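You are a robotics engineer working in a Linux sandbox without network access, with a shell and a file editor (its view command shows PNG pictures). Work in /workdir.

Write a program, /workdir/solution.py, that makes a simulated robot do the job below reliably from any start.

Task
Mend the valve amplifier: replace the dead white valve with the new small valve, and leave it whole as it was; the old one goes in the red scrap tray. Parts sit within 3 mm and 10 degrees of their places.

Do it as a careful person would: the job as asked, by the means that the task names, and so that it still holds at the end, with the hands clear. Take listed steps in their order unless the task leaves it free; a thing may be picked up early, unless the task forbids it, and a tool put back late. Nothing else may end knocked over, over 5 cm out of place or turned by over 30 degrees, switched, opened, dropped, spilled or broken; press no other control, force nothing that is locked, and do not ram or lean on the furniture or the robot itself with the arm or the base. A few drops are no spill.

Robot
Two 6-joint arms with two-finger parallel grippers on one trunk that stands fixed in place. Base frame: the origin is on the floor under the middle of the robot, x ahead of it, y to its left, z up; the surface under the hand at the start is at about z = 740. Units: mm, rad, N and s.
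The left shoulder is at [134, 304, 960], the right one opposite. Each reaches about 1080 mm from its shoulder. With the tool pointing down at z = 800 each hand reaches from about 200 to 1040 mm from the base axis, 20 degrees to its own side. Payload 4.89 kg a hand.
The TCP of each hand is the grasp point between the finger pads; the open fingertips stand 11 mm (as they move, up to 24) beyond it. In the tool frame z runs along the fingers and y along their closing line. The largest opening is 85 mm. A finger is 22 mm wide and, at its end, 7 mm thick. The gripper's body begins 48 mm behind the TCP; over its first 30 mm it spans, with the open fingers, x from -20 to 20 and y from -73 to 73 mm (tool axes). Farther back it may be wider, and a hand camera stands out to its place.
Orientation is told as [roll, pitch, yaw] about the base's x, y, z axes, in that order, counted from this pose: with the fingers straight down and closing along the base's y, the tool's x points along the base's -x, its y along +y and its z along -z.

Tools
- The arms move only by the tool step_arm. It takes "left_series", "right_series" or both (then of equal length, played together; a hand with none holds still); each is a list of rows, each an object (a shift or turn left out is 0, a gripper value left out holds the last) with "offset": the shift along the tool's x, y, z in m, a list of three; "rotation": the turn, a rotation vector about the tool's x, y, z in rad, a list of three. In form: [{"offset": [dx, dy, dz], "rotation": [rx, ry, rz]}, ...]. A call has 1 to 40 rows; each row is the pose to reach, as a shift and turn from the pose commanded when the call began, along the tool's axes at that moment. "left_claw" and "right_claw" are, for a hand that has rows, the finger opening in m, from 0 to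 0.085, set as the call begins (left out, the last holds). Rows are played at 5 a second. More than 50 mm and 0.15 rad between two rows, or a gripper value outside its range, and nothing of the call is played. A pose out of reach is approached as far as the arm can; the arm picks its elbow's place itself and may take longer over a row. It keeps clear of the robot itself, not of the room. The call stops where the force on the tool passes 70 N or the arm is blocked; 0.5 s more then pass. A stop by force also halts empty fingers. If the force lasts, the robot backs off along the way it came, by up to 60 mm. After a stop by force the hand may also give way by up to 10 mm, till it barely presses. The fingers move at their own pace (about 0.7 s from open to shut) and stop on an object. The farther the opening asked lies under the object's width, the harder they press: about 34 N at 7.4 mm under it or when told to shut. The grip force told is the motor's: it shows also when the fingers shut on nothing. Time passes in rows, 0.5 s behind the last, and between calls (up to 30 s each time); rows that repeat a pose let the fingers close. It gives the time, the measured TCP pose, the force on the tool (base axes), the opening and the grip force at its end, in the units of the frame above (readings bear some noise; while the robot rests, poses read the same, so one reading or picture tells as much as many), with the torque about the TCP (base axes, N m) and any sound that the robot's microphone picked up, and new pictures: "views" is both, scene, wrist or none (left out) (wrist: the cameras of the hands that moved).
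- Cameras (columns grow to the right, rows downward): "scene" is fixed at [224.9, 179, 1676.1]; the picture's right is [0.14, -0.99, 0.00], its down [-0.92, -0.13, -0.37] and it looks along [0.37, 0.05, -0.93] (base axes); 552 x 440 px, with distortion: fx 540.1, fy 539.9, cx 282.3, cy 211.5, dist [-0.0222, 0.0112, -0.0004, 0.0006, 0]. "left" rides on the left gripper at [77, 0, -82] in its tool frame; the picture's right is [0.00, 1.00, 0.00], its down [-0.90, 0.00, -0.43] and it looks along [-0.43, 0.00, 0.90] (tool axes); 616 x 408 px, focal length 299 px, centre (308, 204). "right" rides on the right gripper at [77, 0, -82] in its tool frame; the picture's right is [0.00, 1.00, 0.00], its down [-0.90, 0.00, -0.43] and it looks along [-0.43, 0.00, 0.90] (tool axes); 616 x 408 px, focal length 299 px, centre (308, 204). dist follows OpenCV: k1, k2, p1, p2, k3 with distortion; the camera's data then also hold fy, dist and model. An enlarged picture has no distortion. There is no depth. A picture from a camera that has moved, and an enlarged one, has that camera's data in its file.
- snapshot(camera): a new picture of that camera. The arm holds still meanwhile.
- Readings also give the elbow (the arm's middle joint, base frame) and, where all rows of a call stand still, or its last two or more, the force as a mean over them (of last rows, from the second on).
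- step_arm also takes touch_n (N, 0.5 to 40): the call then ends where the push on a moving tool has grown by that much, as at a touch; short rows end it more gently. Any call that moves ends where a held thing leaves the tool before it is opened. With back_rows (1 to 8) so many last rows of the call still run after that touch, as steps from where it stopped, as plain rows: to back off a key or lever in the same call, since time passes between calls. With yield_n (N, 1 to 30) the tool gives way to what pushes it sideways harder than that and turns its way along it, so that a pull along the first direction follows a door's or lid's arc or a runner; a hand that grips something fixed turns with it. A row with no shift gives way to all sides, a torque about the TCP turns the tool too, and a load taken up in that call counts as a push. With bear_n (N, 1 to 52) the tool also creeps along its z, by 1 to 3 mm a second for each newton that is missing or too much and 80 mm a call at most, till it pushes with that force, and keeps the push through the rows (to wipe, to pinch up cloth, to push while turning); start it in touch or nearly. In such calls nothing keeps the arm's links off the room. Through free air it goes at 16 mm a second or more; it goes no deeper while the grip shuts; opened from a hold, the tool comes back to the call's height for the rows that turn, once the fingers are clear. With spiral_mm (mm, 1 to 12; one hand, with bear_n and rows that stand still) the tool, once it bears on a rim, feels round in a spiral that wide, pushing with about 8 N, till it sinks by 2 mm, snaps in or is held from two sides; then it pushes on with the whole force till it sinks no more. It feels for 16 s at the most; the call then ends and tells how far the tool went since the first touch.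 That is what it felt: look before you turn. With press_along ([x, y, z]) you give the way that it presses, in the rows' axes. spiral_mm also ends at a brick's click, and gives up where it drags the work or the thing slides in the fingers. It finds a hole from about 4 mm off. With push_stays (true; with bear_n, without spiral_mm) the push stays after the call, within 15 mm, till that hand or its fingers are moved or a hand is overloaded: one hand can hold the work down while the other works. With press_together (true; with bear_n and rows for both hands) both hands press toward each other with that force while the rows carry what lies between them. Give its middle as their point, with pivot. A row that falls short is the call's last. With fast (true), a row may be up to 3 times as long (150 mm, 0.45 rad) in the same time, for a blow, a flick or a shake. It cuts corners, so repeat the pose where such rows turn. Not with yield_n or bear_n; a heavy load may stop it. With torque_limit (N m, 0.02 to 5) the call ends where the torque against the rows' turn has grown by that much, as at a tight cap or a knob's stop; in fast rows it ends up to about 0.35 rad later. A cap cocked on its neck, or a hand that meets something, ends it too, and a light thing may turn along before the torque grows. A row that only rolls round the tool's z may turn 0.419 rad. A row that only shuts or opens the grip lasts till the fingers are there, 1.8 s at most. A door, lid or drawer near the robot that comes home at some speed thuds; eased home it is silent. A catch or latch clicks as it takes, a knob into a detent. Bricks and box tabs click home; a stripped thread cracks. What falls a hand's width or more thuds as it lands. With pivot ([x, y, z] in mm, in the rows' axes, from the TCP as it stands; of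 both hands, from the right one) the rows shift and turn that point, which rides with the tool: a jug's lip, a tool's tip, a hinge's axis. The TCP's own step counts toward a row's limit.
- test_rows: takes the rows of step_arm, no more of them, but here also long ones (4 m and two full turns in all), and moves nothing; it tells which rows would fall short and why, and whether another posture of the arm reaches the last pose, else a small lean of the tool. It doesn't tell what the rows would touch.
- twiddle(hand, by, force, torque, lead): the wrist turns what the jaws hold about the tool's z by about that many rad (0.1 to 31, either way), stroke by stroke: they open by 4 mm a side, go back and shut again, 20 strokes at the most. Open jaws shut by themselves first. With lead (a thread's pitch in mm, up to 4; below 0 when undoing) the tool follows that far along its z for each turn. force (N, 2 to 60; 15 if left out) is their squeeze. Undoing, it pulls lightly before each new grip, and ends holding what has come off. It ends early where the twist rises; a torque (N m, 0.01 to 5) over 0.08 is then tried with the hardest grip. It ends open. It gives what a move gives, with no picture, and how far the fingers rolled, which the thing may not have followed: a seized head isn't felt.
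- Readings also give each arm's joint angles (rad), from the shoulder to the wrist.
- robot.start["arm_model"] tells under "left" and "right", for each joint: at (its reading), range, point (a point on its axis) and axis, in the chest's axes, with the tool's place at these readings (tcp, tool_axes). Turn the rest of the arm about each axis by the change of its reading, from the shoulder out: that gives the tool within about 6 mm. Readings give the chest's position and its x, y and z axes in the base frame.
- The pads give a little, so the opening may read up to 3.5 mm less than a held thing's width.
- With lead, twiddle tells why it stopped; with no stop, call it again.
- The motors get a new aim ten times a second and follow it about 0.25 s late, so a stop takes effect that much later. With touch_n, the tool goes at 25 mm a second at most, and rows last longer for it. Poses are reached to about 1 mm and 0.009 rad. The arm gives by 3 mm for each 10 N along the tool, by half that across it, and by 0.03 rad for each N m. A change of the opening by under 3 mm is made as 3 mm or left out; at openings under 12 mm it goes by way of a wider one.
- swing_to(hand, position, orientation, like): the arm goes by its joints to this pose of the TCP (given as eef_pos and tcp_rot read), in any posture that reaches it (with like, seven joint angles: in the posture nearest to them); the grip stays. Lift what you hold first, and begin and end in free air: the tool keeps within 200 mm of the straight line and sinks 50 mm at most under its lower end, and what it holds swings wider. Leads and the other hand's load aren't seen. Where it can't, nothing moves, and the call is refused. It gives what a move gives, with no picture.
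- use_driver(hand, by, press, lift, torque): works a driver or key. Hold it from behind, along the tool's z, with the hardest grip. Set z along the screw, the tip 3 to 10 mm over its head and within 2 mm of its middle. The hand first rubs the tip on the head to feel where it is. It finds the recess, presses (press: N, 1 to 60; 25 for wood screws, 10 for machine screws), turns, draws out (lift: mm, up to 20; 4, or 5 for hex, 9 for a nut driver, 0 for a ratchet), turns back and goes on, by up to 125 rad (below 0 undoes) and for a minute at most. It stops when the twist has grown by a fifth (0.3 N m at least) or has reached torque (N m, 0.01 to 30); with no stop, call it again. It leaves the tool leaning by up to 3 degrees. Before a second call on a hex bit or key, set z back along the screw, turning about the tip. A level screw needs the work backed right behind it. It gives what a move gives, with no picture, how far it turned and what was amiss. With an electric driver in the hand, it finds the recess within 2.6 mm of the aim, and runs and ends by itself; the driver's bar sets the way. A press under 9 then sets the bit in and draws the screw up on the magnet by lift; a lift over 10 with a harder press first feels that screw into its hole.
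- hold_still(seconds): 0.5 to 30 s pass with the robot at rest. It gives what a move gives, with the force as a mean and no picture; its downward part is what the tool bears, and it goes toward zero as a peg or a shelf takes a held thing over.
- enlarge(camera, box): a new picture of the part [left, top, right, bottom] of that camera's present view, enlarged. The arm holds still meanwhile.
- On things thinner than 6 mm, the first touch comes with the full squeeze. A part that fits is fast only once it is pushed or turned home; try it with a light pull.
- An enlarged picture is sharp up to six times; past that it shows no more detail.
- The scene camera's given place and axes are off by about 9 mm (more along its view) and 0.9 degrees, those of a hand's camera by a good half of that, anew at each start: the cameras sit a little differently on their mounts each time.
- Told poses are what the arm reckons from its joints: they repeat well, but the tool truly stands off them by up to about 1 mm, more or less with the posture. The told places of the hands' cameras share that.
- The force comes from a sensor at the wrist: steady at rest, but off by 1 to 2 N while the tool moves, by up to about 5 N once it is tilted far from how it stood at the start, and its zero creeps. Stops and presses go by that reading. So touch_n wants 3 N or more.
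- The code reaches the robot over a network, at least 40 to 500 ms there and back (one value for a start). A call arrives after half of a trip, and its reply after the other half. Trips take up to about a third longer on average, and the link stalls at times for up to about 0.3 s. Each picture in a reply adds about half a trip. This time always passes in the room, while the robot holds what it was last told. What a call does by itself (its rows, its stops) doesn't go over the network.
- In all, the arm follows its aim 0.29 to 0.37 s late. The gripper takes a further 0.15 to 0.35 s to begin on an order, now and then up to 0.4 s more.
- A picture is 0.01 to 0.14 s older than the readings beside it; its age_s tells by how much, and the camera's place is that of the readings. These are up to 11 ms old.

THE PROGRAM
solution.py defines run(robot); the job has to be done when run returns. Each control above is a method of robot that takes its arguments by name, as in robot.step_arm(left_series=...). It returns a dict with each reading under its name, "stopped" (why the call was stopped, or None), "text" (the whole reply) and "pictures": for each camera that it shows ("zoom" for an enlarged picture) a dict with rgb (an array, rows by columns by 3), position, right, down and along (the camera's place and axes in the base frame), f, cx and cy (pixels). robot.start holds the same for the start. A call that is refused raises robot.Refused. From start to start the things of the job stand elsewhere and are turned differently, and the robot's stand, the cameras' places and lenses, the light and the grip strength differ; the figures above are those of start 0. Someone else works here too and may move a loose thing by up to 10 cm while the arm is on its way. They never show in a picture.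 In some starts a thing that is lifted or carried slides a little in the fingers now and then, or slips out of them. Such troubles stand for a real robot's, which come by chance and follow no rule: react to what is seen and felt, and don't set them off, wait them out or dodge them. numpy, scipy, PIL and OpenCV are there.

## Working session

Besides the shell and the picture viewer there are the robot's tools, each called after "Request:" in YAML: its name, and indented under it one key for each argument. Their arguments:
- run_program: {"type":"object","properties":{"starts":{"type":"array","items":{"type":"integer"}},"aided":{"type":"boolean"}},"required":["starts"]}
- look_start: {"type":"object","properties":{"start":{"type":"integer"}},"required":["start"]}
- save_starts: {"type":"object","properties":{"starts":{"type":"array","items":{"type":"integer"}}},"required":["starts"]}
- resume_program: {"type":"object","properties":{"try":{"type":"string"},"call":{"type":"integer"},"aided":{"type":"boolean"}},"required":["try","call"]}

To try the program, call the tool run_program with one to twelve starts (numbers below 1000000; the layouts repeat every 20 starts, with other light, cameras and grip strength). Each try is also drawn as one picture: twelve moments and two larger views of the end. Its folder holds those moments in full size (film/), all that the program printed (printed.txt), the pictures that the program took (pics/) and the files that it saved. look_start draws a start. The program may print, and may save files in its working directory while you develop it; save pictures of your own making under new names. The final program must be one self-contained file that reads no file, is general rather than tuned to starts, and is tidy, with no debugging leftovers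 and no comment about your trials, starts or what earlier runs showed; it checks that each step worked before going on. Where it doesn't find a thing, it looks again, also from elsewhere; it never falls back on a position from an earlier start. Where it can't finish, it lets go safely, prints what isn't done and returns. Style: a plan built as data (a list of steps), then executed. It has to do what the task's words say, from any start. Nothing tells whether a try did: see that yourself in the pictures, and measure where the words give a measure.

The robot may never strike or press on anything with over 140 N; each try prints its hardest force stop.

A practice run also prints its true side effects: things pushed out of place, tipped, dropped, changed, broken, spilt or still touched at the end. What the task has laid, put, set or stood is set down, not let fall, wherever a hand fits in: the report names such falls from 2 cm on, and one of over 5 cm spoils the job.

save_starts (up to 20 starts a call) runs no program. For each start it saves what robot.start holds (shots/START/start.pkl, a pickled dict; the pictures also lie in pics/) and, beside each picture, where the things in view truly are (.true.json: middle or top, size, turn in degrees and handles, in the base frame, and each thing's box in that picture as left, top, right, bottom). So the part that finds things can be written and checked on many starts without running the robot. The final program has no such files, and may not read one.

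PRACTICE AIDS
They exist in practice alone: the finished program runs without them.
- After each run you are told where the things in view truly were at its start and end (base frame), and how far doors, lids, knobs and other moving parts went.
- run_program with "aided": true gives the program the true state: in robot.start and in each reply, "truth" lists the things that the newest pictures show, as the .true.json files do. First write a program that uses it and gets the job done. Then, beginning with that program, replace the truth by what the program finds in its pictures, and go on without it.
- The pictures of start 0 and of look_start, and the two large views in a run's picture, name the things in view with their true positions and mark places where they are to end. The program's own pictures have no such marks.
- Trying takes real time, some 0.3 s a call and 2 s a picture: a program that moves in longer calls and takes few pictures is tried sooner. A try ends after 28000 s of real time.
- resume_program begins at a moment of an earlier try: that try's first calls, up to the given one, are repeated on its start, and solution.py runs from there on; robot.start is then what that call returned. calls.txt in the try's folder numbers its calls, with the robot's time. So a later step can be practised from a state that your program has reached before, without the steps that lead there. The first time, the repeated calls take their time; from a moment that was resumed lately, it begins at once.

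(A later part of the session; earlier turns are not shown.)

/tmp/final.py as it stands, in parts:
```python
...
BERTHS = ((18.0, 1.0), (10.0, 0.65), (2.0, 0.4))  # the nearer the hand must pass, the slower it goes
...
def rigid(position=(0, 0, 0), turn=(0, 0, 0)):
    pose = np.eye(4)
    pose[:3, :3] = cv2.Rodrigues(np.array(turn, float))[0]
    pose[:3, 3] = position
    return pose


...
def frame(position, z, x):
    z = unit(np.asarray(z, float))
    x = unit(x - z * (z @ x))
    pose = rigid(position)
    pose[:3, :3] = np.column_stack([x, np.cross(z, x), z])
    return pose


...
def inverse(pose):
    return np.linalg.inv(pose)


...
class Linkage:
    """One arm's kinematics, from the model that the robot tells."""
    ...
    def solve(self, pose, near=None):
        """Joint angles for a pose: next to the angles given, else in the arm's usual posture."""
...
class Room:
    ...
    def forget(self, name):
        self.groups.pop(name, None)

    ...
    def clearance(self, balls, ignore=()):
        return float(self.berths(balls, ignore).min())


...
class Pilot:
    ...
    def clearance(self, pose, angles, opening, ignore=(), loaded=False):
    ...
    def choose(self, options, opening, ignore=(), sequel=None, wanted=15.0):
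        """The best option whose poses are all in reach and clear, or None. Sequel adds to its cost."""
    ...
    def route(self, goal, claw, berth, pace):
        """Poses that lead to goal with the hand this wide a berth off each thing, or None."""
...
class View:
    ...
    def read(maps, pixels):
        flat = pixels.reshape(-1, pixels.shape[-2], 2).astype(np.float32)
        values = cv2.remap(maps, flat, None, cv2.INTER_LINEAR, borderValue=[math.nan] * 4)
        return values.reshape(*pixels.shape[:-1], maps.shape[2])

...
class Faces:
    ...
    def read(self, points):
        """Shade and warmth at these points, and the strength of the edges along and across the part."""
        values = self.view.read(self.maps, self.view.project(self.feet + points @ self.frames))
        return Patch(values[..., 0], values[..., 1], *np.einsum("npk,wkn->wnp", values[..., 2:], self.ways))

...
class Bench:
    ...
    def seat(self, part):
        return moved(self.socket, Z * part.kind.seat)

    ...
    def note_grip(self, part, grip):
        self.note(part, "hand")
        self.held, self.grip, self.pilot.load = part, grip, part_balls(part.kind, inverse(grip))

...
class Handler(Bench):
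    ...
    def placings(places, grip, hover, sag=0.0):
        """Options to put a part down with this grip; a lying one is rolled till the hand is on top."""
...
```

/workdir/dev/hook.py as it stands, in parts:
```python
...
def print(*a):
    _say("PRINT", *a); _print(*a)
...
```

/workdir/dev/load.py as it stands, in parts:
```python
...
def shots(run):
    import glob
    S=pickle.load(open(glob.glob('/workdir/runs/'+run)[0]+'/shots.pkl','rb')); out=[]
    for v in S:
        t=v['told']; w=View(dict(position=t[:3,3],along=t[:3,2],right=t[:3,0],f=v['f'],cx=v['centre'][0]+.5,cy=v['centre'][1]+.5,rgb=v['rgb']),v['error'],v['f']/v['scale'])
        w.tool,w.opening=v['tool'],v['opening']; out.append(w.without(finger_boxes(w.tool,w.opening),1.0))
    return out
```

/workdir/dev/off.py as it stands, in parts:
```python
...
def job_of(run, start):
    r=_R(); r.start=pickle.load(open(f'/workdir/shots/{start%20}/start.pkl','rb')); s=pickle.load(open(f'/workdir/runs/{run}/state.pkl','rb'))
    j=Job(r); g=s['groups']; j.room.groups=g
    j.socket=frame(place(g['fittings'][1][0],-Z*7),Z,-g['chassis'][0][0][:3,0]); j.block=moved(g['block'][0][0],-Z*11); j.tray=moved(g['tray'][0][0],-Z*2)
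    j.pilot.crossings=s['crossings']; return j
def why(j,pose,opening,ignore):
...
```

Request:
run_program:
  starts: [276,268,282,278,269,270,271,272,273,274]
  aided: true

```text
start 276: the program ran to its end; ended at 316 s after 151 calls; force stops 0; side effects: none; picture: runs/036_start276/film.png
truly, at the start (base frame, mm): big power valve middle [625.0, 232.0, 848.0], turned -90.0 degrees; big power valve middle [625.0, 292.0, 848.0], turned -90.0 degrees; new small valve middle [629.0, 505.0, 756.0], turned -4.0 degrees; blue shielding can middle [625.0, 115.0, 841.0], turned -90.0 degrees; dead white valve middle [625.0, 115.0, 839.0], turned -90.0 degrees; scrap tray top [641.0, -76.0, 744.0], turned -85.0 degrees; red scrap tray middle [641.0, -76.0, 756.0], turned -85.0 degrees; valve block middle [672.0, 399.0, 751.0], turned -54.0 degrees; valve amplifier chassis middle [656.0, 170.0, 803.0], turned -90.0 degrees; red jack plug middle [594.0, -211.0, 747.0], turned 179.0 degrees; yellow jack plug middle [638.0, -193.0, 747.0], turned 179.0 degrees; green jack plug middle [682.0, -209.0, 747.0], turned 179.0 degrees; purple jack plug middle [726.0, -199.0, 747.0], turned 179.0 degrees
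truly, at the end (base frame, mm): big power valve middle [625.0, 232.0, 848.0], turned -90.0 degrees; big power valve middle [625.0, 292.0, 848.0], turned -90.0 degrees; new small valve middle [625.0, 115.0, 839.0], turned -89.0 degrees; blue shielding can middle [625.0, 115.0, 841.0], turned -90.0 degrees; dead white valve middle [638.0, -68.0, 760.0], turned 98.0 degrees; scrap tray top [641.0, -76.0, 744.0], turned -85.0 degrees; valve block middle [672.0, 399.0, 751.0], turned -54.0 degrees; valve amplifier chassis middle [656.0, 170.0, 803.0], turned -90.0 degrees; red jack plug middle [594.0, -211.0, 747.0], turned 179.0 degrees; yellow jack plug middle [638.0, -193.0, 747.0], turned 179.0 degrees
The valve is replaced.

start 268: the program ran to its end; ended at 348 s after 154 calls; force stops 0; side effects: none; picture: runs/036_start268/film.png
truly, at the start (base frame, mm): big power valve middle [825.0, 232.0, 848.0], turned -90.0 degrees; big power valve middle [825.0, 292.0, 848.0], turned -90.0 degrees; new small valve middle [728.0, 454.0, 756.0], turned -76.0 degrees; blue shielding can middle [825.0, 115.0, 841.0], turned -90.0 degrees; dead white valve middle [825.0, 115.0, 839.0], turned -90.0 degrees; scrap tray top [909.0, -87.0, 744.0], turned -85.0 degrees; red jack plug middle [794.0, -211.0, 747.0], turned 179.0 degrees
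truly, at the end (base frame, mm): big power valve middle [825.0, 232.0, 848.0], turned -90.0 degrees; big power valve middle [825.0, 292.0, 848.0], turned -90.0 degrees; new small valve middle [825.0, 115.0, 839.0], turned -91.0 degrees; blue shielding can middle [825.0, 115.0, 841.0], turned -90.0 degrees; dead white valve middle [908.0, -81.0, 760.0], turned 99.0 degrees; scrap tray top [909.0, -87.0, 744.0], turned -85.0 degrees; valve block middle [859.0, 394.0, 751.0], turned -75.0 degrees; valve amplifier chassis middle [856.0, 170.0, 803.0], turned -90.0 degrees
The valve is replaced.

start 282: the program ran to its end; ended at 409 s after 175 calls; force stops 0; side effects: none; picture: runs/036_start282/film.png
truly, at the start (base frame, mm): big power valve middle [725.0, 332.0, 848.0], turned -90.0 degrees; big power valve middle [725.0, 392.0, 848.0], turned -90.0 degrees; new small valve middle [882.0, 558.0, 756.0], turned 102.0 degrees; blue shielding can middle [725.0, 215.0, 841.0], turned -90.0 degrees; dead white valve middle [725.0, 215.0, 839.0], turned -90.0 degrees; scrap tray top [733.0, 14.0, 744.0], turned -81.0 degrees; valve block middle [626.0, 505.0, 751.0], turned -84.0 degrees; red jack plug middle [694.0, -111.0, 747.0], turned 179.0 degrees; red scrap tray middle [733.0, 14.0, 756.0], turned -81.0 degrees; yellow jack plug middle [738.0, -93.0, 747.0], turned 179.0 degrees; green jack plug middle [782.0, -109.0, 747.0], turned 179.0 degrees; purple jack plug middle [826.0, -99.0, 747.0], turned 179.0 degrees
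truly, at the end (base frame, mm): big power valve middle [725.0, 332.0, 848.0], turned -90.0 degrees; big power valve middle [725.0, 392.0, 848.0], turned -90.0 degrees; new small valve middle [725.0, 215.0, 839.0], turned -90.0 degrees; blue shielding can middle [725.0, 215.0, 841.0], turned -90.0 degrees; dead white valve middle [730.0, 21.0, 760.0], turned 103.0 degrees; scrap tray top [733.0, 14.0, 744.0], turned -81.0 degrees; valve block middle [626.0, 505.0, 751.0], turned -84.0 degrees; valve amplifier chassis middle [756.0, 270.0, 803.0], turned -90.0 degrees
The valve is replaced.

start 278: the program ran to its end; ended at 387 s after 175 calls; force stops 0; side effects: none; picture: runs/036_start278/film.png
truly, at the start (base frame, mm): big power valve middle [525.0, 232.0, 848.0], turned -90.0 degrees; big power valve middle [525.0, 292.0, 848.0], turned -90.0 degrees; new small valve middle [466.0, 395.0, 756.0], turned 148.0 degrees; blue shielding can middle [525.0, 115.0, 841.0], turned -90.0 degrees; dead white valve middle [525.0, 115.0, 839.0], turned -90.0 degrees; scrap tray top [643.0, -70.0, 744.0], turned -88.0 degrees; red scrap tray middle [643.0, -70.0, 756.0], turned -88.0 degrees; valve block middle [575.0, 395.0, 751.0], turned -97.0 degrees; yellow jack plug middle [538.0, -193.0, 747.0], turned 179.0 degrees; green jack plug middle [582.0, -209.0, 747.0], turned 179.0 degrees; purple jack plug middle [626.0, -199.0, 747.0], turned 179.0 degrees; valve amplifier chassis middle [556.0, 170.0, 803.0], turned -90.0 degrees; red jack plug middle [494.0, -211.0, 747.0], turned 179.0 degrees
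truly, at the end (base frame, mm): big power valve middle [525.0, 232.0, 848.0], turned -90.0 degrees; big power valve middle [525.0, 292.0, 848.0], turned -90.0 degrees; new small valve middle [525.0, 115.0, 839.0], turned -90.0 degrees; blue shielding can middle [525.0, 115.0, 841.0], turned -90.0 degrees; dead white valve middle [630.0, -61.0, 760.0], turned 94.0 degrees; scrap tray top [643.0, -70.0, 744.0], turned -88.0 degrees; red jack plug middle [494.0, -211.0, 747.0], turned 179.0 degrees; valve amplifier chassis middle [556.0, 170.0, 803.0], turned -90.0 degrees; valve block middle [574.0, 395.0, 751.0], turned -97.0 degrees; yellow jack plug middle [538.0, -193.0, 747.0], turned 179.0 degrees; green jack plug middle [582.0, -209.0, 747.0], turned 179.0 degrees; purple jack plug middle [626.0, -199.0, 747.0], turned 179.0 degrees
The valve is replaced.

start 269: the program ran to its end; ended at 383 s after 169 calls; force stops 0; side effects: none; picture: runs/036_start269/film.png
truly, at the start (base frame, mm): big power valve middle [575.0, 282.0, 848.0], turned -90.0 degrees; big power valve middle [575.0, 342.0, 848.0], turned -90.0 degrees; new small valve middle [673.0, 445.0, 756.0], turned -54.0 degrees; blue shielding can middle [575.0, 165.0, 841.0], turned -90.0 degrees; dead white valve middle [575.0, 165.0, 839.0], turned -90.0 degrees; scrap tray top [605.0, -24.0, 744.0], turned -88.0 degrees; red scrap tray middle [605.0, -24.0, 756.0], turned -88.0 degrees; valve block middle [518.0, 453.0, 751.0], turned -126.0 degrees; yellow jack plug middle [588.0, -143.0, 747.0], turned 179.0 degrees; valve amplifier chassis middle [606.0, 220.0, 803.0], turned -90.0 degrees; red jack plug middle [544.0, -161.0, 747.0], turned 179.0 degrees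; green jack plug middle [632.0, -159.0, 747.0], turned 179.0 degrees; purple jack plug middle [676.0, -149.0, 747.0], turned 179.0 degrees
truly, at the end (base frame, mm): big power valve middle [575.0, 282.0, 848.0], turned -90.0 degrees; big power valve middle [575.0, 342.0, 848.0], turned -90.0 degrees; new small valve middle [575.0, 165.0, 839.0], turned -90.0 degrees; blue shielding can middle [575.0, 165.0, 841.0], turned -91.0 degrees; dead white valve middle [604.0, -15.0, 760.0], turned 95.0 degrees; scrap tray top [605.0, -24.0, 744.0], turned -88.0 degrees; valve block middle [518.0, 453.0, 751.0], turned -126.0 degrees; valve amplifier chassis middle [606.0, 220.0, 803.0], turned -90.0 degrees; red jack plug middle [544.0, -161.0, 747.0], turned 179.0 degrees; yellow jack plug middle [588.0, -143.0, 747.0], turned 179.0 degrees
The valve is replaced.

start 270: the program ran to its end; ended at 412 s after 178 calls; force stops 0; side effects: none; picture: runs/036_start270/film.png
truly, at the start (base frame, mm): big power valve middle [825.0, 232.0, 848.0], turned -90.0 degrees; big power valve middle [825.0, 292.0, 848.0], turned -90.0 degrees; new small valve middle [679.0, 409.0, 756.0], turned 68.0 degrees; blue shielding can middle [825.0, 115.0, 841.0], turned -90.0 degrees; dead white valve middle [825.0, 115.0, 839.0], turned -90.0 degrees; scrap tray top [822.0, -75.0, 744.0], turned -78.0 degrees
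truly, at the end (base frame, mm): big power valve middle [825.0, 232.0, 848.0], turned -90.0 degrees; big power valve middle [825.0, 292.0, 848.0], turned -90.0 degrees; new small valve middle [825.0, 115.0, 839.0], turned -89.0 degrees; blue shielding can middle [825.0, 115.0, 841.0], turned -90.0 degrees; dead white valve middle [817.0, -68.0, 760.0], turned 106.0 degrees; scrap tray top [822.0, -75.0, 744.0], turned -78.0 degrees; valve amplifier chassis middle [856.0, 170.0, 803.0], turned -90.0 degrees; valve block middle [917.0, 427.0, 751.0], turned -61.0 degrees
push the new valve home: the arm has no room there
push the new valve home: the arm has no room there
push the new valve home: the arm has no room there
The valve is replaced.

start 271: the program ran to its end; ended at 406 s after 175 calls; force stops 0; side effects: none; picture: runs/036_start271/film.png
truly, at the start (base frame, mm): big power valve middle [725.0, 232.0, 848.0], turned -90.0 degrees; big power valve middle [725.0, 292.0, 848.0], turned -90.0 degrees; new small valve middle [576.0, 373.0, 756.0], turned 111.0 degrees; blue shielding can middle [725.0, 115.0, 841.0], turned -90.0 degrees; dead white valve middle [725.0, 115.0, 839.0], turned -90.0 degrees; scrap tray top [756.0, -72.0, 744.0], turned -82.0 degrees; red jack plug middle [694.0, -211.0, 747.0], turned 179.0 degrees; red scrap tray middle [756.0, -72.0, 756.0], turned -82.0 degrees; yellow jack plug middle [738.0, -193.0, 747.0], turned 179.0 degrees; green jack plug middle [782.0, -209.0, 747.0], turned 179.0 degrees; valve block middle [685.0, 394.0, 751.0], turned -96.0 degrees; purple jack plug middle [826.0, -199.0, 747.0], turned 179.0 degrees; valve amplifier chassis middle [756.0, 170.0, 803.0],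 turned -90.0 degrees
truly, at the end (base frame, mm): big power valve middle [725.0, 232.0, 848.0], turned -90.0 degrees; big power valve middle [725.0, 292.0, 848.0], turned -90.0 degrees; new small valve middle [725.0, 115.0, 839.0], turned -89.0 degrees; blue shielding can middle [725.0, 115.0, 841.0], turned -90.0 degrees; dead white valve middle [756.0, -71.0, 760.0], turned 99.0 degrees; scrap tray top [756.0, -72.0, 744.0], turned -82.0 degrees; valve block middle [685.0, 394.0, 751.0], turned -96.0 degrees; valve amplifier chassis middle [756.0, 170.0, 803.0], turned -90.0 degrees
The valve is replaced.

start 272: the program ran to its end; ended at 360 s after 160 calls; force stops 0; side effects: none; picture: runs/036_start272/film.png
truly, at the start (base frame, mm): big power valve middle [625.0, 282.0, 848.0], turned -90.0 degrees; big power valve middle [625.0, 342.0, 848.0], turned -90.0 degrees; new small valve middle [499.0, 335.0, 756.0], turned 179.0 degrees; blue shielding can middle [625.0, 165.0, 841.0], turned -90.0 degrees; dead white valve middle [625.0, 165.0, 839.0], turned -90.0 degrees; scrap tray top [751.0, -29.0, 744.0], turned -77.0 degrees; valve block middle [663.0, 467.0, 751.0], turned -70.0 degrees; yellow jack plug middle [638.0, -143.0, 747.0], turned 179.0 degrees; red jack plug middle [594.0, -161.0, 747.0], turned 179.0 degrees; valve amplifier chassis middle [656.0, 220.0, 803.0], turned -90.0 degrees; red scrap tray middle [751.0, -29.0, 756.0], turned -77.0 degrees; green jack plug middle [682.0, -159.0, 747.0], turned 179.0 degrees; purple jack plug middle [726.0, -149.0, 747.0], turned 179.0 degrees; valve leaflet middle [918.0, 335.0, 873.0], turned -84.0 degrees
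truly, at the end (base frame, mm): big power valve middle [625.0, 282.0, 848.0], turned -90.0 degrees; big power valve middle [625.0, 342.0, 848.0], turned -90.0 degrees; new small valve middle [625.0, 165.0, 839.0], turned -93.0 degrees; blue shielding can middle [625.0, 165.0, 841.0], turned -90.0 degrees; dead white valve middle [749.0, -22.0, 760.0], turned 107.0 degrees; scrap tray top [751.0, -30.0, 744.0], turned -77.0 degrees; valve block middle [663.0, 467.0, 751.0], turned -70.0 degrees; valve amplifier chassis middle [656.0, 220.0, 803.0], turned -90.0 degrees; red jack plug middle [594.0, -161.0, 747.0], turned 179.0 degrees
The valve is replaced.

start 273: the program ran to its end; ended at 404 s after 174 calls; force stops 0; side effects: none; picture: runs/036_start273/film.png
truly, at the start (base frame, mm): big power valve middle [625.0, 282.0, 848.0], turned -90.0 degrees; big power valve middle [625.0, 342.0, 848.0], turned -90.0 degrees; new small valve middle [729.0, 496.0, 756.0], turned -3.0 degrees; blue shielding can middle [625.0, 165.0, 841.0], turned -90.0 degrees; dead white valve middle [625.0, 165.0, 839.0], turned -90.0 degrees; scrap tray top [612.0, -18.0, 744.0], turned -93.0 degrees; red scrap tray middle [612.0, -18.0, 756.0], turned -93.0 degrees; yellow jack plug middle [638.0, -143.0, 747.0], turned 179.0 degrees; red jack plug middle [594.0, -161.0, 747.0], turned 179.0 degrees; green jack plug middle [682.0, -159.0, 747.0], turned 179.0 degrees; valve amplifier chassis middle [656.0, 220.0, 803.0], turned -90.0 degrees; purple jack plug middle [726.0, -149.0, 747.0], turned 179.0 degrees; valve block middle [639.0, 444.0, 751.0], turned -72.0 degrees
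truly, at the end (base frame, mm): big power valve middle [625.0, 282.0, 848.0], turned -90.0 degrees; big power valve middle [625.0, 342.0, 848.0], turned -90.0 degrees; new small valve middle [625.0, 165.0, 839.0], turned -92.0 degrees; blue shielding can middle [625.0, 165.0, 841.0], turned -91.0 degrees; dead white valve middle [613.0, -14.0, 760.0], turned 89.0 degrees; scrap tray top [612.0, -18.0, 744.0], turned -93.0 degrees; valve block middle [639.0, 444.0, 751.0], turned -72.0 degrees; valve amplifier chassis middle [656.0, 220.0, 803.0], turned -90.0 degrees; red jack plug middle [594.0, -161.0, 747.0], turned 179.0 degrees
The valve is replaced.

start 274: the program ran to its end; ended at 359 s after 158 calls; force stops 0; side effects: none; picture: runs/036_start274/film.png
truly, at the start (base frame, mm): big power valve middle [725.0, 232.0, 848.0], turned -90.0 degrees; big power valve middle [725.0, 292.0, 848.0], turned -90.0 degrees; new small valve middle [922.0, 460.0, 756.0], turned -9.0 degrees; blue shielding can middle [725.0, 115.0, 841.0], turned -90.0 degrees; dead white valve middle [725.0, 115.0, 839.0], turned -90.0 degrees; scrap tray top [626.0, -87.0, 744.0], turned -83.0 degrees; red scrap tray middle [626.0, -87.0, 756.0], turned -83.0 degrees; valve block middle [730.0, 446.0, 751.0], turned -113.0 degrees; red jack plug middle [694.0, -211.0, 747.0], turned 179.0 degrees; yellow jack plug middle [738.0, -193.0, 747.0], turned 179.0 degrees; valve amplifier chassis middle [756.0, 170.0, 803.0], turned -90.0 degrees; green jack plug middle [782.0, -209.0, 747.0], turned 179.0 degrees
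truly, at the end (base frame, mm): big power valve middle [725.0, 232.0, 848.0], turned -90.0 degrees; big power valve middle [725.0, 292.0, 848.0], turned -90.0 degrees; new small valve middle [725.0, 115.0, 839.0], turned -93.0 degrees; blue shielding can middle [725.0, 115.0, 841.0], turned -90.0 degrees; dead white valve middle [627.0, -83.0, 760.0], turned 99.0 degrees; scrap tray top [626.0, -87.0, 744.0], turned -83.0 degrees; valve block middle [730.0, 446.0, 751.0], turned -113.0 degrees; valve amplifier chassis middle [756.0, 170.0, 803.0], turned -90.0 degrees
The valve is replaced.
```

```bash
cd /workdir; grep MOVED runs/036_*/log.txt | head; grep TIGHT runs/036_*/log.txt | head -20;  grep -n " pop" runs/036*/log.txt | cut -c1-200 | grep left_claw | head -30; grep -n "STEP push" runs/036_start270/log.txt
```

```text
runs/036_start268/log.txt:72:[ 32  69.5]   arm 3 {'left_claw': 0.03} [825.1, 114.6, 863.2] [-0.002, 0.0, -0.002] F [-0.2, -0.1, -0.2] o 40.4  pop
runs/036_start269/log.txt:112:[ 50 109.1]   arm 3 {'left_claw': 0.019} [567.0, 157.9, 859.7] [0.007, -0.876, 0.688] F [2.4, 0.5, 1.8] o 28.8  pop
runs/036_start270/log.txt:119:[ 54 115.6]   arm 3 {'left_claw': 0.019} [816.8, 107.0, 859.3] [0.005, -0.874, 0.693] F [-1.5, 0.8, -1.2] o 28.8  pop
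runs/036_start271/log.txt:119:[ 54 121.2]   arm 3 {'left_claw': 0.019} [716.7, 107.6, 859.3] [-0.006, -0.871, 0.702] F [-1.2, 1.8, -1.0] o 28.8  pop
runs/036_start272/log.txt:87:[ 42  98.5]   arm 3 {'left_claw': 0.03} [624.6, 164.7, 863.3] [0.0, -0.005, 0.005] F [-0.1, -0.6, 1.0] o 40.5  pop
runs/036_start272/log.txt:128:[ 60 135.1]   arm 3 {'left_claw': 0.019} [616.7, 158.5, 859.1] [0.002, -0.874, 0.698] F [-0.8, 0.7, 0.8] o 28.9  pop
runs/036_start273/log.txt:116:[ 52 114.8]   arm 3 {'left_claw': 0.019} [616.8, 157.9, 859.6] [-0.002, -0.874, 0.702] F [1.8, -2.0, 5.1] o 28.8  pop
runs/036_start274/log.txt:121:[ 56 122.9]   arm 3 {'left_claw': 0.019} [717.3, 108.3, 859.3] [0.004, -0.873, 0.698] F [-0.4, -0.6, -2.0] o 28.8  pop
runs/036_start276/log.txt:111:[ 50  98.9]   arm 3 {'left_claw': 0.019} [616.4, 109.2, 859.0] [-0.002, -0.874, 0.693] F [3.1, 0.0, -0.9] o 28.8  pop
runs/036_start278/log.txt:72:[ 32  68.3]   arm 3 {'left_claw': 0.03} [525.9, 114.2, 862.9] [0.0, 0.0, 0.005] F [-0.2, 0.3, 1.1] o 40.3  pop
runs/036_start282/log.txt:81:[ 38  89.5]   arm 3 {'left_claw': 0.03} [725.1, 214.1, 863.1] [-0.004, -0.002, 0.002] F [-0.2, -0.1, 0.7] o 40.5  pop
runs/036_start282/log.txt:122:[ 56 128.8]   arm 3 {'left_claw': 0.019} [716.6, 207.3, 859.1] [0.003, -0.88, 0.696] F [-1.1, -1.0, -0.6] o 28.8  pop
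207:[ 94 209.2] STEP push the new valve home
250:[111 250.9] STEP push the new valve home
252:[111 250.9] STEP push the new valve home
275:[120 286.8] STEP push the new valve home
```

```bash
cd /workdir; n=$(grep "STEP push" runs/036_start270/log.txt | head -1 | sed 's/^\[ *\([0-9]*\).*/\1/'); W=170 dev/lg 036_start270 $((n-12)) $((n+50))
```

```text
83 held new valve in tool [41.3 -0. 49.2] z[-77 0 -64] x[64 0 -77]
84 align 34 0.95 [637.8 416.3 756.9] z[98 -20 -1] x[1 0 100]
84 held new valve in tool [41.3 -0.5 48.9] z[-77 0 -64] x[64 0 -77]
85 truth new [678, 409, 795] 68.0 92
86 align 35 0.96 [637.6 416.4 797.1] z[98 -20 -1] x[1 0 100]
86 held new valve in tool [41.3 -0.2 48.1] z[-76 0 -64] x[64 0 -76]
87 truth new [917, 427, 823] -176.0 0
87 reach cost 0.97 [902.9 422.2 845.6] z[74 20 -64] x[-62 -17 -76]
88 align 36 0.97 [918.9 426.4 781.4] z[-6 -2 100] x[-96 -26 -6]
88 held new valve in tool [38.6 -0.4 53.7] z[-72 0 -69] x[69 0 -72]
89 search [37] hole 0.70 [914.2 423.4 740. ] 32
89 align 37 0.98 [913.5 424.8 740. ] z[0 0 100] x[85 53 0]
89 search [37] hole 0.70 [914. 423.5 740. ] 32
89 align 37 0.98 [913.5 424.8 740. ] z[0 0 100] x[85 53 0]
89 pinpoint 37 hole 1.04 [913.5 424.8 740. ]
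90 truth new [914, 427, 822] -176.0 3
91 arm 21 {'touch_n': 5} [901.5, 422, 819] [-0.005, -0.808, 0.27] F [1.3, -0.2, 0.8] o 28.5 stopped in row 12 (left hand): TOUCH
91 truth new [914, 427, 792] -176.0 3
92 truth new [912, 426, 791] -176.0 0
92 note new valve standing mid [912.8 424.6 791. ] z[0. 0. 100.]
94 align 38 0.80 [914.3 425.3 748.3] z[0 0 100] x[-97 -26 0]
94 STEP push the new valve home
94 note new valve lost mid [912.8 424.6 791. ] z[0. 0. 100.]
95 reach cost 0.14 [912.4 410.6 842.9] z[0 25 -97] x[0 -97 -25]
96 align 39 0.92 [913.2 425.4 748.5] z[0 0 100] x[100 0 0]
96 stripe 39 0.01 -66.3
97 reach cost 0.59 [901.6 416.2 842.9] z[19 15 -97] x[-76 -61 -25]
98 align 40 0.93 [914. 425.4 748. ] z[0 0 100] x[100 0 0]
98 stripe 40 0.01 -147.6
99 reach cost 1.07 [910.9 404.7 841.4] z[-1 31 -95] x[64 -73 -25]
100 align 41 0.92 [913.1 425.9 748. ] z[0 0 100] x[100 0 0]
100 stripe 41 0.01 -55.9
100 note new valve standing mid [913.1 425.9 791. ] z[0. 0. 100.]
101 reach cost 1.66 [911.2 414.6 863.8] z[3 21 -98] x[16 96 21]
102 align 42 0.60 [913. 424.5 748.1] z[0 0 100] x[16 99 0]
105 held new valve in tool [-13.1 0. 60.8] z[21 0 -98] x[98 0 21]
106 align 43 0.61 [912.6 424.6 748. ] z[0 0 100] x[16 99 0]
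106 held new valve in tool [-14.5 0.1 60.5] z[21 0 -98] x[98 0 21]
107 truth new [913, 426, 820] -176.0 0
108 truth new [913, 426, 821] -176.0 0
108 align 44 0.56 [913.2 424.5 776.6] z[-1 0 100] x[16 99 1]
108 held new valve in tool [-14.8 -0. 61.4] z[20 0 -98] x[98 0 20]
109 truth new [823, 114, 870] -77.0 0
109 reach cost 0.20 [823.1 113.7 889.1] z[-20 0 -98] x[-98 0 20]
110 align 45 0.93 [824.2 112.7 827.1] z[0 0 100] x[-100 1 0]
110 held new valve in tool [-14.6 -0.2 60.5] z[20 0 -98] x[98 0 20]
111 align 46 0.91 [824.2 112.8 826.9] z[0 0 100] x[-100 1 0]
111 held new valve in tool [-14.7 -0.2 60.6] z[20 0 -98] x[98 0 20]
111 stripe 46 0.88 -166.4
111 held new valve in tool [-14.7 -0.2 60.6] z[20 0 -98] x[95 -24 20]
111 PRINT push the new valve home: the arm has no room there
111 STEP push the new valve home
111 PRINT push the new valve home: the arm has no room there
111 STEP push the new valve home
111 PRINT push the new valve home: the arm has no room there
112 truth new [912, 426, 847] -136.0 0
112 reach cost 0.13 [912. 426.4 865.4] z[-11 18 -98] x[-50 84 20]
113 align 47 0.50 [919.3 413.8 802.8] z[-13 21 97] x[-69 68 -24]
113 held new valve in tool [-26.8 -0.2 58.9] z[44 0 -90] x[87 -24 42]
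114 truth new [914, 427, 850] 149.0 14
114 reach cost 0.13 [911.8 423.3 867.7] z[30 31 -90] x[63 65 44]
115 align 48 0.52 [912.7 425.2 804.5] z[1 1 100] x[50 87 -1]
115 held new valve in tool [-26.2 -0.3 58.4] z[45 0 -89] x[87 -24 43]
116 truth new [914, 426, 849] 149.0 15
117 arm 27 {'touch_n': 5} [911.1, 422.5, 822.9] [0.002, 0.466, -2.339] F [0.3, 0.9, 0.6] o 28.5 stopped in row 15 (left hand): TOUCH
117 truth new [914, 426, 804] 149.0 15
118 arm 3 {'bear_n': 6, 'spiral_mm': 4} [910.3, 417.2, 813] [-0.007, 0.445, -2.344] F [0.5, 0.2, 0] o 28.5 stopped in row 3 (left hand): it sank and bears again, or is he
118 truth new [912, 421, 794] 149.0 14
118 truth valve block [917, 427, 751] -61.0 0
119 truth new [918, 426, 791] 149.0 0
119 note new valve standing mid [912.8 424.6 791. ] z[0. 0. 100.]
120 STEP push the new valve home
120 note new valve lost mid [912.8 424.6 791. ] z[0. 0. 100.]
121 reach cost 0.39 [912.4 410.6 842.9] z[0 25 -97] x[0 -97 -25]
122 align 49 0.93 [918.3 425.4 748.5] z[0 0 100] x[100 0 0]
122 stripe 49 0.01 -73.1
123 reach cost 0.59 [901.6 416.2 842.9] z[19 15 -97] x[-76 -61 -25]
124 align 50 0.91 [918.8 425.6 748. ] z[0 0 100] x[100 0 0]
124 stripe 50 0.00 -134.0
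125 reach cost 1.07 [910.9 404.7 841.4] z[-1 31 -95] x[64 -73 -25]
126 align 51 0.96 [918.2 426.1 748. ] z[0 0 100] x[100 0 0]
126 stripe 51 0.02 -73.5
126 note new valve standing mid [918.2 426.1 791. ] z[0. 0. 100.]
127 reach cost 1.67 [915.9 414.9 863.8] z[4 20 -98] x[20 96 21]
128 align 52 0.54 [917.9 424.6 748. ] z[0 0 100] x[20 98 0]
131 held new valve in tool [-12.8 0. 61.1] z[21 0 -98] x[98 0 21]
132 align 53 0.59 [918.6 424.6 747.9] z[0 0 100] x[20 98 0]
132 held new valve in tool [-14.2 0.4 60.8] z[20 0 -98] x[98 0 20]
133 truth new [918, 426, 821] 149.0 0
134 align 54 0.50 [918.4 424.2 776.3] z[0 0 100] x[20 98 0]
134 held new valve in tool [-15. 0.2 61.8] z[20 0 -98] x[98 0 20]
135 truth new [823, 114, 869] -109.0 0
135 reach cost 0.21 [823.1 113.4 889.5] z[-20 0 -98] x[-98 0 20]
136 align 55 0.90 [823.9 113.1 825.6] z[0 0 100] x[-100 0 0]
136 held new valve in tool [-14.4 -0.2 61. ] z[20 0 -98] x[98 0 20]
137 align 56 0.90 [823.9 113. 825.6] z[1 0 100] x[-100 0 1]
137 held new valve in tool [-14.4 -0.3 61.1] z[20 0 -98] x[98 0 20]
137 stripe 56 0.85 159.6
137 held new valve in tool [-14.4 -0.3 61.1] z[20 0 -98] x[92 35 19]
138 truth new [824, 115, 859] -89.0 0
138 reach cost 0.03 [823.3 113.3 878.7] z[-19 -7 -98] x[-92 -34 20]
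139 align 57 0.89 [825.2 113.8 815.1] z[0 0 100] x[-100 0 0]
139 held new valve in tool [-14.5 -0.6 61.2] z[20 0 -98] x[92 35 19]
140 align 58 0.89 [825.2 113.7 815.1] z[-1 0 100] x[-100 0 -1]
140 held new valve in tool [-14.5 -0.6 61.3] z[20 0 -98] x[92 35 19]
140 stripe 58 0.97 179.9
140 held new valve in tool [-14.5 -0.6 61.3] z[20 0 -98] x[92 34 19]
142 arm 11 {'touch_n': 5} [823.8, 113.6, 859.4] [0.004, 0.208, 0.349] F [0.1, 0.4, 0.7] o 28.8 stopped in row 11 (left hand): TOUCH
142 truth new [825, 115, 840] -89.0 0
143 arm 6 {'bear_n': 30} [824.1, 113.7, 858] [0, 0.203, 0.347] F [-4.2, 1, 28.1] o 28.8 snap
143 truth new [825, 115, 839] -89.0 0
144 note new valve socket mid [825.2 113.7 839. ] z[0. 0. 100.]
```

```bash
cd /workdir; cat > /tmp/t31.py <<'E'
exec(open('/workdir/dev/off.py').read())
run='036_start270'
S=pickle.load(open(f'/workdir/runs/{run}/shots.pkl','rb'))
j=job_of(run,270); j.room.forget('new valve'); j.room.forget('can')
tool=S[46]['tool']; part=frame((-14.7,-0.2,60.6),(.2,0,-.98),np.array([.95,-.24,.20])); grip=inverse(part)
j.arm.aim=tool; a=j.arm.linkage.solve(tool); print(a, j.arm.linkage.low, j.arm.linkage.high)
r=dict(j.arm.reading); q=np.array(r['left_joint angles']); q[Linkage.JOINTS]=a; r['left_joint angles']=q; j.arm.reading=r; r['left_opening']=28.6
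j.note_grip(j.new,grip)
for k,g in j.room.groups.items(): print(k,[b[0][:3,3] for b in g][:2])
for o in j.placings([(0.0,j.seat(j.new))],grip,20):
    b=j.pilot.choose([o],42)
    print(b and round(b.cost,2),[why(j,p,42,()) for p in o.poses],[j.pilot.clearance(p,j.arm.linkage.solve(p),42) for p in o.poses])
    print([j.pilot.route(o.poses[0],None,*bp) is not None for bp in BERTHS])
E
python /tmp/t31.py
```

```text
[0.21 1.05 0.59 1.43 1.53 0.19] [-2.89 -1.58  0.4  -1.07  0.45 -2.97] [2.89 1.87 2.78 4.68 2.5  2.97]
table [array([1000.,    0.,  690.])]
trunk [array([-20.,   0., 420.]), array([ 60., 420., 900.])]
chassis [array([863.36, 168.53, 767.  ])]
fittings [array([771.27, 143.84, 767.  ]), array([825.17, 113.66, 802.  ])]
pedals [array([1053.26, -447.12,  785.  ])]
wall [array([ 825.81, 1091.2 ,  740.  ])]
leaflet [array([1146.1 ,  240.2 ,  868.18])]
block [array([912.84, 424.63, 751.  ])]
tray [array([819.25, -76.78, 742.  ]), array([757.14, -89.97, 756.  ])]
dead valve [array([817.13, -69.19, 760.91])]
0.02 ['ok', 'ok', 'ok'] [(31.25218274434927, 31.25218274434927), (25.813203236960298, 25.813203236960298), (41.41967245603909, 41.41967245603909)]
[True, True, True]
```

```bash
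cd /workdir; cat >> /tmp/t31.py <<'E'
for o in j.placings([(0.0,j.seat(j.new))],grip,20):
    for p in o.poses: print(p[:3,3],j.arm.linkage.solve(p))
    rng=np.random.default_rng(0)
    print([sum(j.arm.linkage.solve(p@rigid(rng.normal(0,1,3),rng.normal(0,.01,3))) is None for _ in range(100)) for p in o.poses])
E
python /tmp/t31.py | tail -4; python - <<'E'
import pickle
s=pickle.load(open('/workdir/shots/10/start.pkl','rb')); print(s['arm_model']['left'], s['chest position'])
E
grep -n "^\[109\|^\[112" runs/036_start270/log.txt | cut -c1-200; ls runs/036_start270/pics | head -5; cat runs/036_start270/pics/000_left.json | head -c 600
```

```text
[823.   114.41 878.32] [ 0.22  1.06  0.59  1.45  1.58 -0.03]
[823.   114.41 858.32] [ 0.22  1.07  0.63  1.5   1.58 -0.03]
[833.67 111.73 912.2 ] [ 0.22  1.11  0.41  1.32  1.58 -0.03]
[0, 0, 65]
{'at': [-0.2522, -0.24801, 0.0, 2.04064, 1.79263, 1.57062, -0.25185], 'range': [[-2.96706, 2.96706], [-1.65806, 1.95477], [0.0, 0.0], [0.03491, 2.86234], [-1.15192, 4.76475], [-2.96706, 2.96706], [-3.05433, 3.05433]], 'point': [[60.0, 420.0, 0.0], [94.4, 286.4, 0.0], [94.4, 286.4, 0.0], [-39.3, 387.2, 412.0], [331.0, 482.6, 325.8], [362.7, 359.6, 325.8], [459.6, 384.6, 225.8]], 'axis': [[0.0, 0.0, -1.0], [-0.2495, 0.9684, 0.0], [0.0, 0.0, 0.0], [-0.2495, 0.9684, 0.0], [0.2495, -0.9684, 0.0], [0.9684, 0.2495, 0.0], [-0.0001, 0.0002, 1.0]], 'slides': [False, False, False, False, False, False, False], 'tcp': [459.6, 384.5, 83.8], 'tool_axes': [[-1.0, -0.0004, -0.0001], [-0.0004, 1.0, -0.0002], [0.0001, -0.0002, -1.0]]} [-0.1, -0.3, 960.2]
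240:[109 250.9]   arm 40 {} [822.4, 113.2, 889.3] [-0.004, 0.208, -0.009] F [-0.4, 0.3, -0.4] o 28.5  
241:[109 250.9]    truth new small valve [823.0, 114.0, 870.0] -77.0 0
242:[109 250.9]  reach cost 0.20 [823.1 113.7 889.1] z[-20   0 -98] x[-98   0  20] cpu 0.3
254:[112 260.8]   arm 33 {} [912.1, 426.0, 865.9] [0.002, 0.206, -1.03] F [-0.2, 0.8, -0.8] o 28.5  
255:[112 260.8]    truth new small valve [912.0, 426.0, 847.0] -136.0 0
256:[112 260.8]  reach cost 0.13 [912.  426.4 865.4] z[-11  18 -98] x[-50  84  20] cpu 0.4
000_left.json
000_left.png
000_right.json
000_right.png
000_scene.json
{"position": [493.8, 413.0, 1192.2], "right": [0.0004, 1.0, -0.002], "down": [0.9024, 0.0006, 0.4309], "along": [0.4309, -0.002, -0.9024], "f": 299.4, "cx": 308.0, "cy": 204.0, "age_s": 0.037}
```

```bash
cd /workdir; cat dev/multi.py | head -20; python dev/multi.py 036_start270:43+44+45+47+48+54 3 0.8; grep -n "def search_held" -A45 dev/p2_vision.py; grep -n "^def align(" -B45 -A40 dev/p2_vision.py
```

```text
import sys,pickle,glob; sys.path.insert(0,'/workdir/dev')
from shots import render
from show import grid
ims=[]
for a in sys.argv[1].split(','):
    r,ns=a.split(':'); S=pickle.load(open(glob.glob('/workdir/runs/'+r)[0]+'/shots.pkl','rb'))
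    for n in ns.split('+'): ims.append(render(S[int(n)],int(n),len(sys.argv)<5))
grid(ims,int(sys.argv[2]),float(sys.argv[3]))
284:def search_held(view, drum, tool, pose):
285-    """The likeliest pose of a held part that was at this pose and may have slid or swung since."""
286-    shifts = lattice(np.arange(-3, 3.1), [0], np.arange(-36, 10.1))
287-    costs = np.abs(shifts) @ (0.015, 0, 0.004)
288-    return comb(view, drum, [(*in_fingers(tool, pose, shifts, swing), costs + 0.3 * min(abs(swing), 0.6))
289-                             for swing in degrees(*range(-75, 76))])
290-
291-
292-def align_resting(view, drum, pose):
293-    """Fit a thing that rests on the level, some mm from this pose, to the drum's edges."""
294-    def swung(start, angle):
295-        return turned(start, place(start, Z * (drum.low + drum.high) / 2), Z * angle)
296-
297-    shifts = lattice(*[np.arange(-12, 12.1)] * 2, [0])
298-    costs = 0.008 * np.linalg.norm(shifts, axis=1)
299-    pose = comb(view, drum, [(swung(pose, a), shifts, costs + 0.3 * abs(a)) for a in degrees(*range(-12, 13, 3))])
300-    return align([view], drum, lambda v: moved(swung(pose, v[2]), v * [1, 1, 0]), (2, 2, 0.06), (2.0, 1.2, 1.2))
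301-
302-
303-def sliding(pose):
304-    return lambda values: moved(pose, values)
305-
306-
307-def pinpoint(view, template, pose, reach):
308-    """Search closely for a thing about this pose; its edges, if it has a drum, refine it and add to its score."""
309-    centre, yaw, finds = place(pose, template.centre), template.yaw_of(pose), []
310-    for span in (1, reach):
311-        found = search([view], template, centre, span, 3, yaw, 0.3 if span < 20 else math.pi / 2)
312-        if template.drum:
313-            edges = align_resting(view, template.drum, found.pose)
314-            found = Find(found.score + 0.8 * (edges.score - 0.55), edges.pose if edges.score > 0.55 else found.pose)
315-        finds.append(found)
316-    return max(finds, key=lambda find: find.score)
317-
318-
319-def front(radius, z, half=0.7):
320-    return np.array([heading(a) * radius + Z * z for a in np.linspace(-half, half, 4)])
321-
322-
323-def flanks(radius, z):
324-    return lattice([0], (-radius, radius), (z - 2, z + 2))
325-
326-
327-# What tells a valve: where, which quality, and what that counts in a blurred and in a sharp picture.
328-VALVE_SIGNS = [
329-    # pins
204-    pixels = view.project(place(pose, points))
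205-    normals = unit(view.project(place(pose, points + 0.1 * directions)) - pixels)[:, ::-1] * [1, -1]
206-    normals *= np.sign(np.sum(normals * (pixels - view.project(place(pose, darker))), axis=1, keepdims=True))
207-    return points, pixels, normals
208-
209-
210-def match(view, drum, pose, reach):
211-    """Look for the drum's edges within reach of where they would be at this pose."""
212-    points, pixels, normals = outline(view, drum, pose)
213-    gap = max(2, round(0.7 * view.scale))
214-    span = round(reach * view.scale) + gap + 1
215-    offsets = np.arange(-span, span + 1)
216-    tracks = pixels[:, None] + offsets[:, None] * normals[:, None]
217-    values, colours = view.read(view.sharp, tracks)[..., drum.channel], view.read(view.rgb, tracks)
218-    rises = np.nan_to_num(values[:, 2 * gap:] - values[:, :-2 * gap])
219-    peaks = (rises * np.exp(-0.5 * (offsets[gap:-gap] / span) ** 2)).argmax(axis=1)
220-    crest = np.abs(offsets - offsets[peaks + gap, None]) <= gap + 1
221-    mass = np.linalg.norm(np.gradient(np.nan_to_num(colours), axis=1), axis=2) ** 3 * crest + 1e-12
222-    shifts = (mass * offsets).sum(axis=1) / mass.sum(axis=1)
223-    weights = np.clip(rises[np.arange(len(points)), peaks] / drum.step, 0, 1)
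224-    keep = np.isfinite(values).all(axis=1)
225-    return Match(points[keep], (pixels + shifts[:, None] * normals)[keep], normals[keep], weights[keep])
226-
227-
228-def misfit(view, found, pose, camera=None):
229-    """How far, in mm, the edges that were found lie from the outline at this pose."""
230-    return np.sum((view.project(place(pose, found.points), camera) - found.pixels) * found.normals, axis=1) / view.scale
231-
232-
233-def agreement(view, found, pose):
234-    return float(np.sum(found.weights * (np.abs(misfit(view, found, pose)) < 0.7)) / max(len(found.weights), 30))
235-
236-
237-def settle(misfits, found, values, spread, tolerance):
238-    """Robust least squares. Each picture's edges count as eight readings that are good to 0.2 mm."""
239-    trust = np.concatenate([f.weights ** 2 * 8 / max(len(f.weights), 20) / 0.2 ** 2 for f in found])
240-    for _ in range(5):
241-        now = misfits(values)
242-        slope = np.array([misfits(values + 1e-3 * step) - now for step in np.diag(spread)]) / 1e-3
243-        weights = trust / (1 + (now / tolerance) ** 2)
244-        values = values - spread * np.linalg.solve(slope * weights @ slope.T + np.eye(len(spread)),
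245-                                                   slope @ (weights * now) + values / spread)
246-    return values
247-
248-
249:def align(views, drum, model, spread, reaches=(5.0, 2.5, 1.2, 1.2)):
250-    """Fit the pose model(values) to the drum's edges; spread is how far each value may be from 0."""
251-    def misfits(guess):
252-        return np.concatenate([misfit(view, f, model(guess)) for view, f in zip(views, found)])
253-
254-    values = np.zeros(len(spread))
255-    for reach in reaches:
256-        found = [match(view, drum, model(values), reach) for view in views]
257-        values = settle(misfits, found, values, np.array(spread), 0.3 * reach)
258-    return Find(float(np.mean([agreement(view, f, model(values)) for view, f in zip(views, found)])), model(values))
259-
260-
261-def in_fingers(tool, pose, shifts, swing):
262-    """A held part's pose once swung between the pads, and shifts across, between and along them."""
263-    swung = turned(pose, tool[:3, 3], tool[:3, 1] * swing)
264-    return swung, shifts @ np.array([np.cross(tool[:3, 1], swung[:3, 2]), tool[:3, 1], swung[:3, 2]])
265-
266-
267-def align_held(view, drum, tool, pose, spread):
268-    return align([view], drum, lambda v: moved(*in_fingers(tool, pose, v[:3], v[3])), spread, (2.0, 1.2, 1.2))
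269-
270-
271-def comb(view, drum, candidates):
272-    """The pose whose outline lies best on edges. Each candidate is a pose, shifts of it and their costs."""
273-    best = Find(-math.inf, None)
274-    for pose, shifts, costs in candidates:
275-        points, _, normals = outline(view, drum, pose)
276-        pixels, gap = view.project(place(pose, points) + shifts[:, None]), 0.6 * view.scale * normals
277-        rises = (view.read(view.sharp, pixels + gap) - view.read(view.sharp, pixels - gap))[..., drum.channel]
278-        scores = np.nan_to_num(np.clip(rises / drum.step, -0.3, 1), nan=0.3).mean(axis=1) - costs
279-        if scores.max() > best.score:
280-            best = Find(scores.max(), moved(pose, shifts[scores.argmax()]))
281-    return best.pose
282-
283-
284-def search_held(view, drum, tool, pose):
285-    """The likeliest pose of a held part that was at this pose and may have slid or swung since."""
286-    shifts = lattice(np.arange(-3, 3.1), [0], np.arange(-36, 10.1))
287-    costs = np.abs(shifts) @ (0.015, 0, 0.004)
288-    return comb(view, drum, [(*in_fingers(tool, pose, shifts, swing), costs + 0.3 * min(abs(swing), 0.6))
289-                             for swing in degrees(*range(-75, 76))])
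```

View /workdir/pics/m.png

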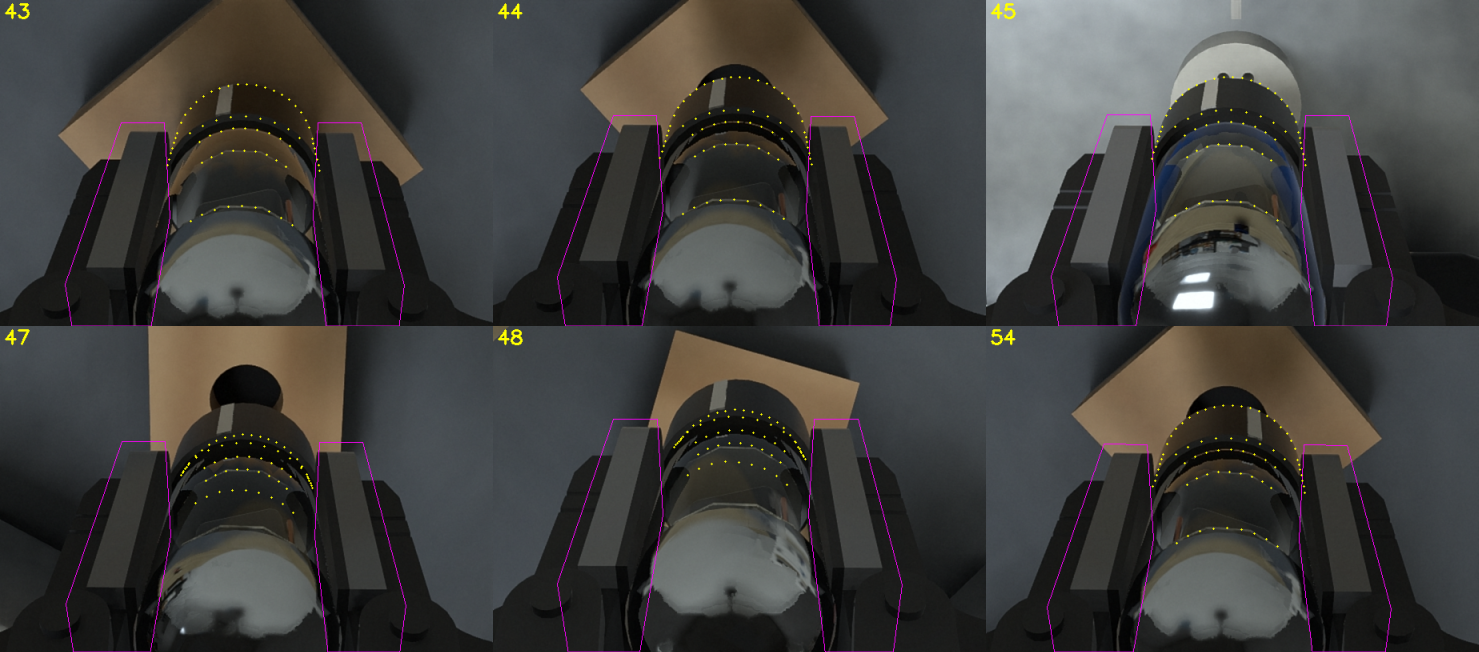

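```bash
cd /workdir; cat dev/inhand.py | head -60; ls runs/*/shots.pkl | wc -l; ls runs | cut -c1-3 | uniq -c | tail -14; df -h /workdir | tail -1
```

```text
exec(open('/workdir/dev/load.py').read())
import re,glob,warnings; warnings.simplefilter('ignore')
def cases(pattern):
    for run in sorted(glob.glob('/workdir/runs/'+pattern)):
        name=run.split('/')[-1]
        try: S=shots(name)
        except Exception as e: print(name,e); continue
        held=None; truth={}; done=set(); first=None; lastarm=None
        for l in open(run+'/log.txt'):
            m=re.search(r'truth (new|dead|blue).*\[(.*)\] (\S+) (\S+)',l)
            if m: truth[{'blue':'can'}.get(m.group(1),m.group(1))]=(np.array(m.group(2).split(','),float),float(m.group(3)),float(m.group(4)))
            m=re.search(r'held (new|dead|can).* in tool \[([^\]]*)\] z\[([^\]]*)\] x\[([^\]]*)\]',l)
            if m:
                p,z,x=[np.array(m.group(i).split(),float) for i in (2,3,4)]
                if held is None: first=frame(p,z,x); k=0
                held=m.group(1)
            if re.search(r' note (new|dead|can)',l) and held and (' note '+held) in l: held=None
            m=re.search(r'align (\d+) ',l)
            if m and held and int(m.group(1)) not in done:
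                n=int(m.group(1)); done.add(n); v=S[n]
                if v.opening<45 and 'search [%d]'%n not in lastarm:
                    yield name,n,k,held,v,first,truth.get(held); k+=1
            lastarm=l
113
      1 023
      6 024
      6 025
      6 026
      4 027
      6 028
      4 029
      3 030
      6 031
      2 032
     10 033
     10 034
      8 035
     10 036
/dev/vda        252G   15G   67G  18% /
```

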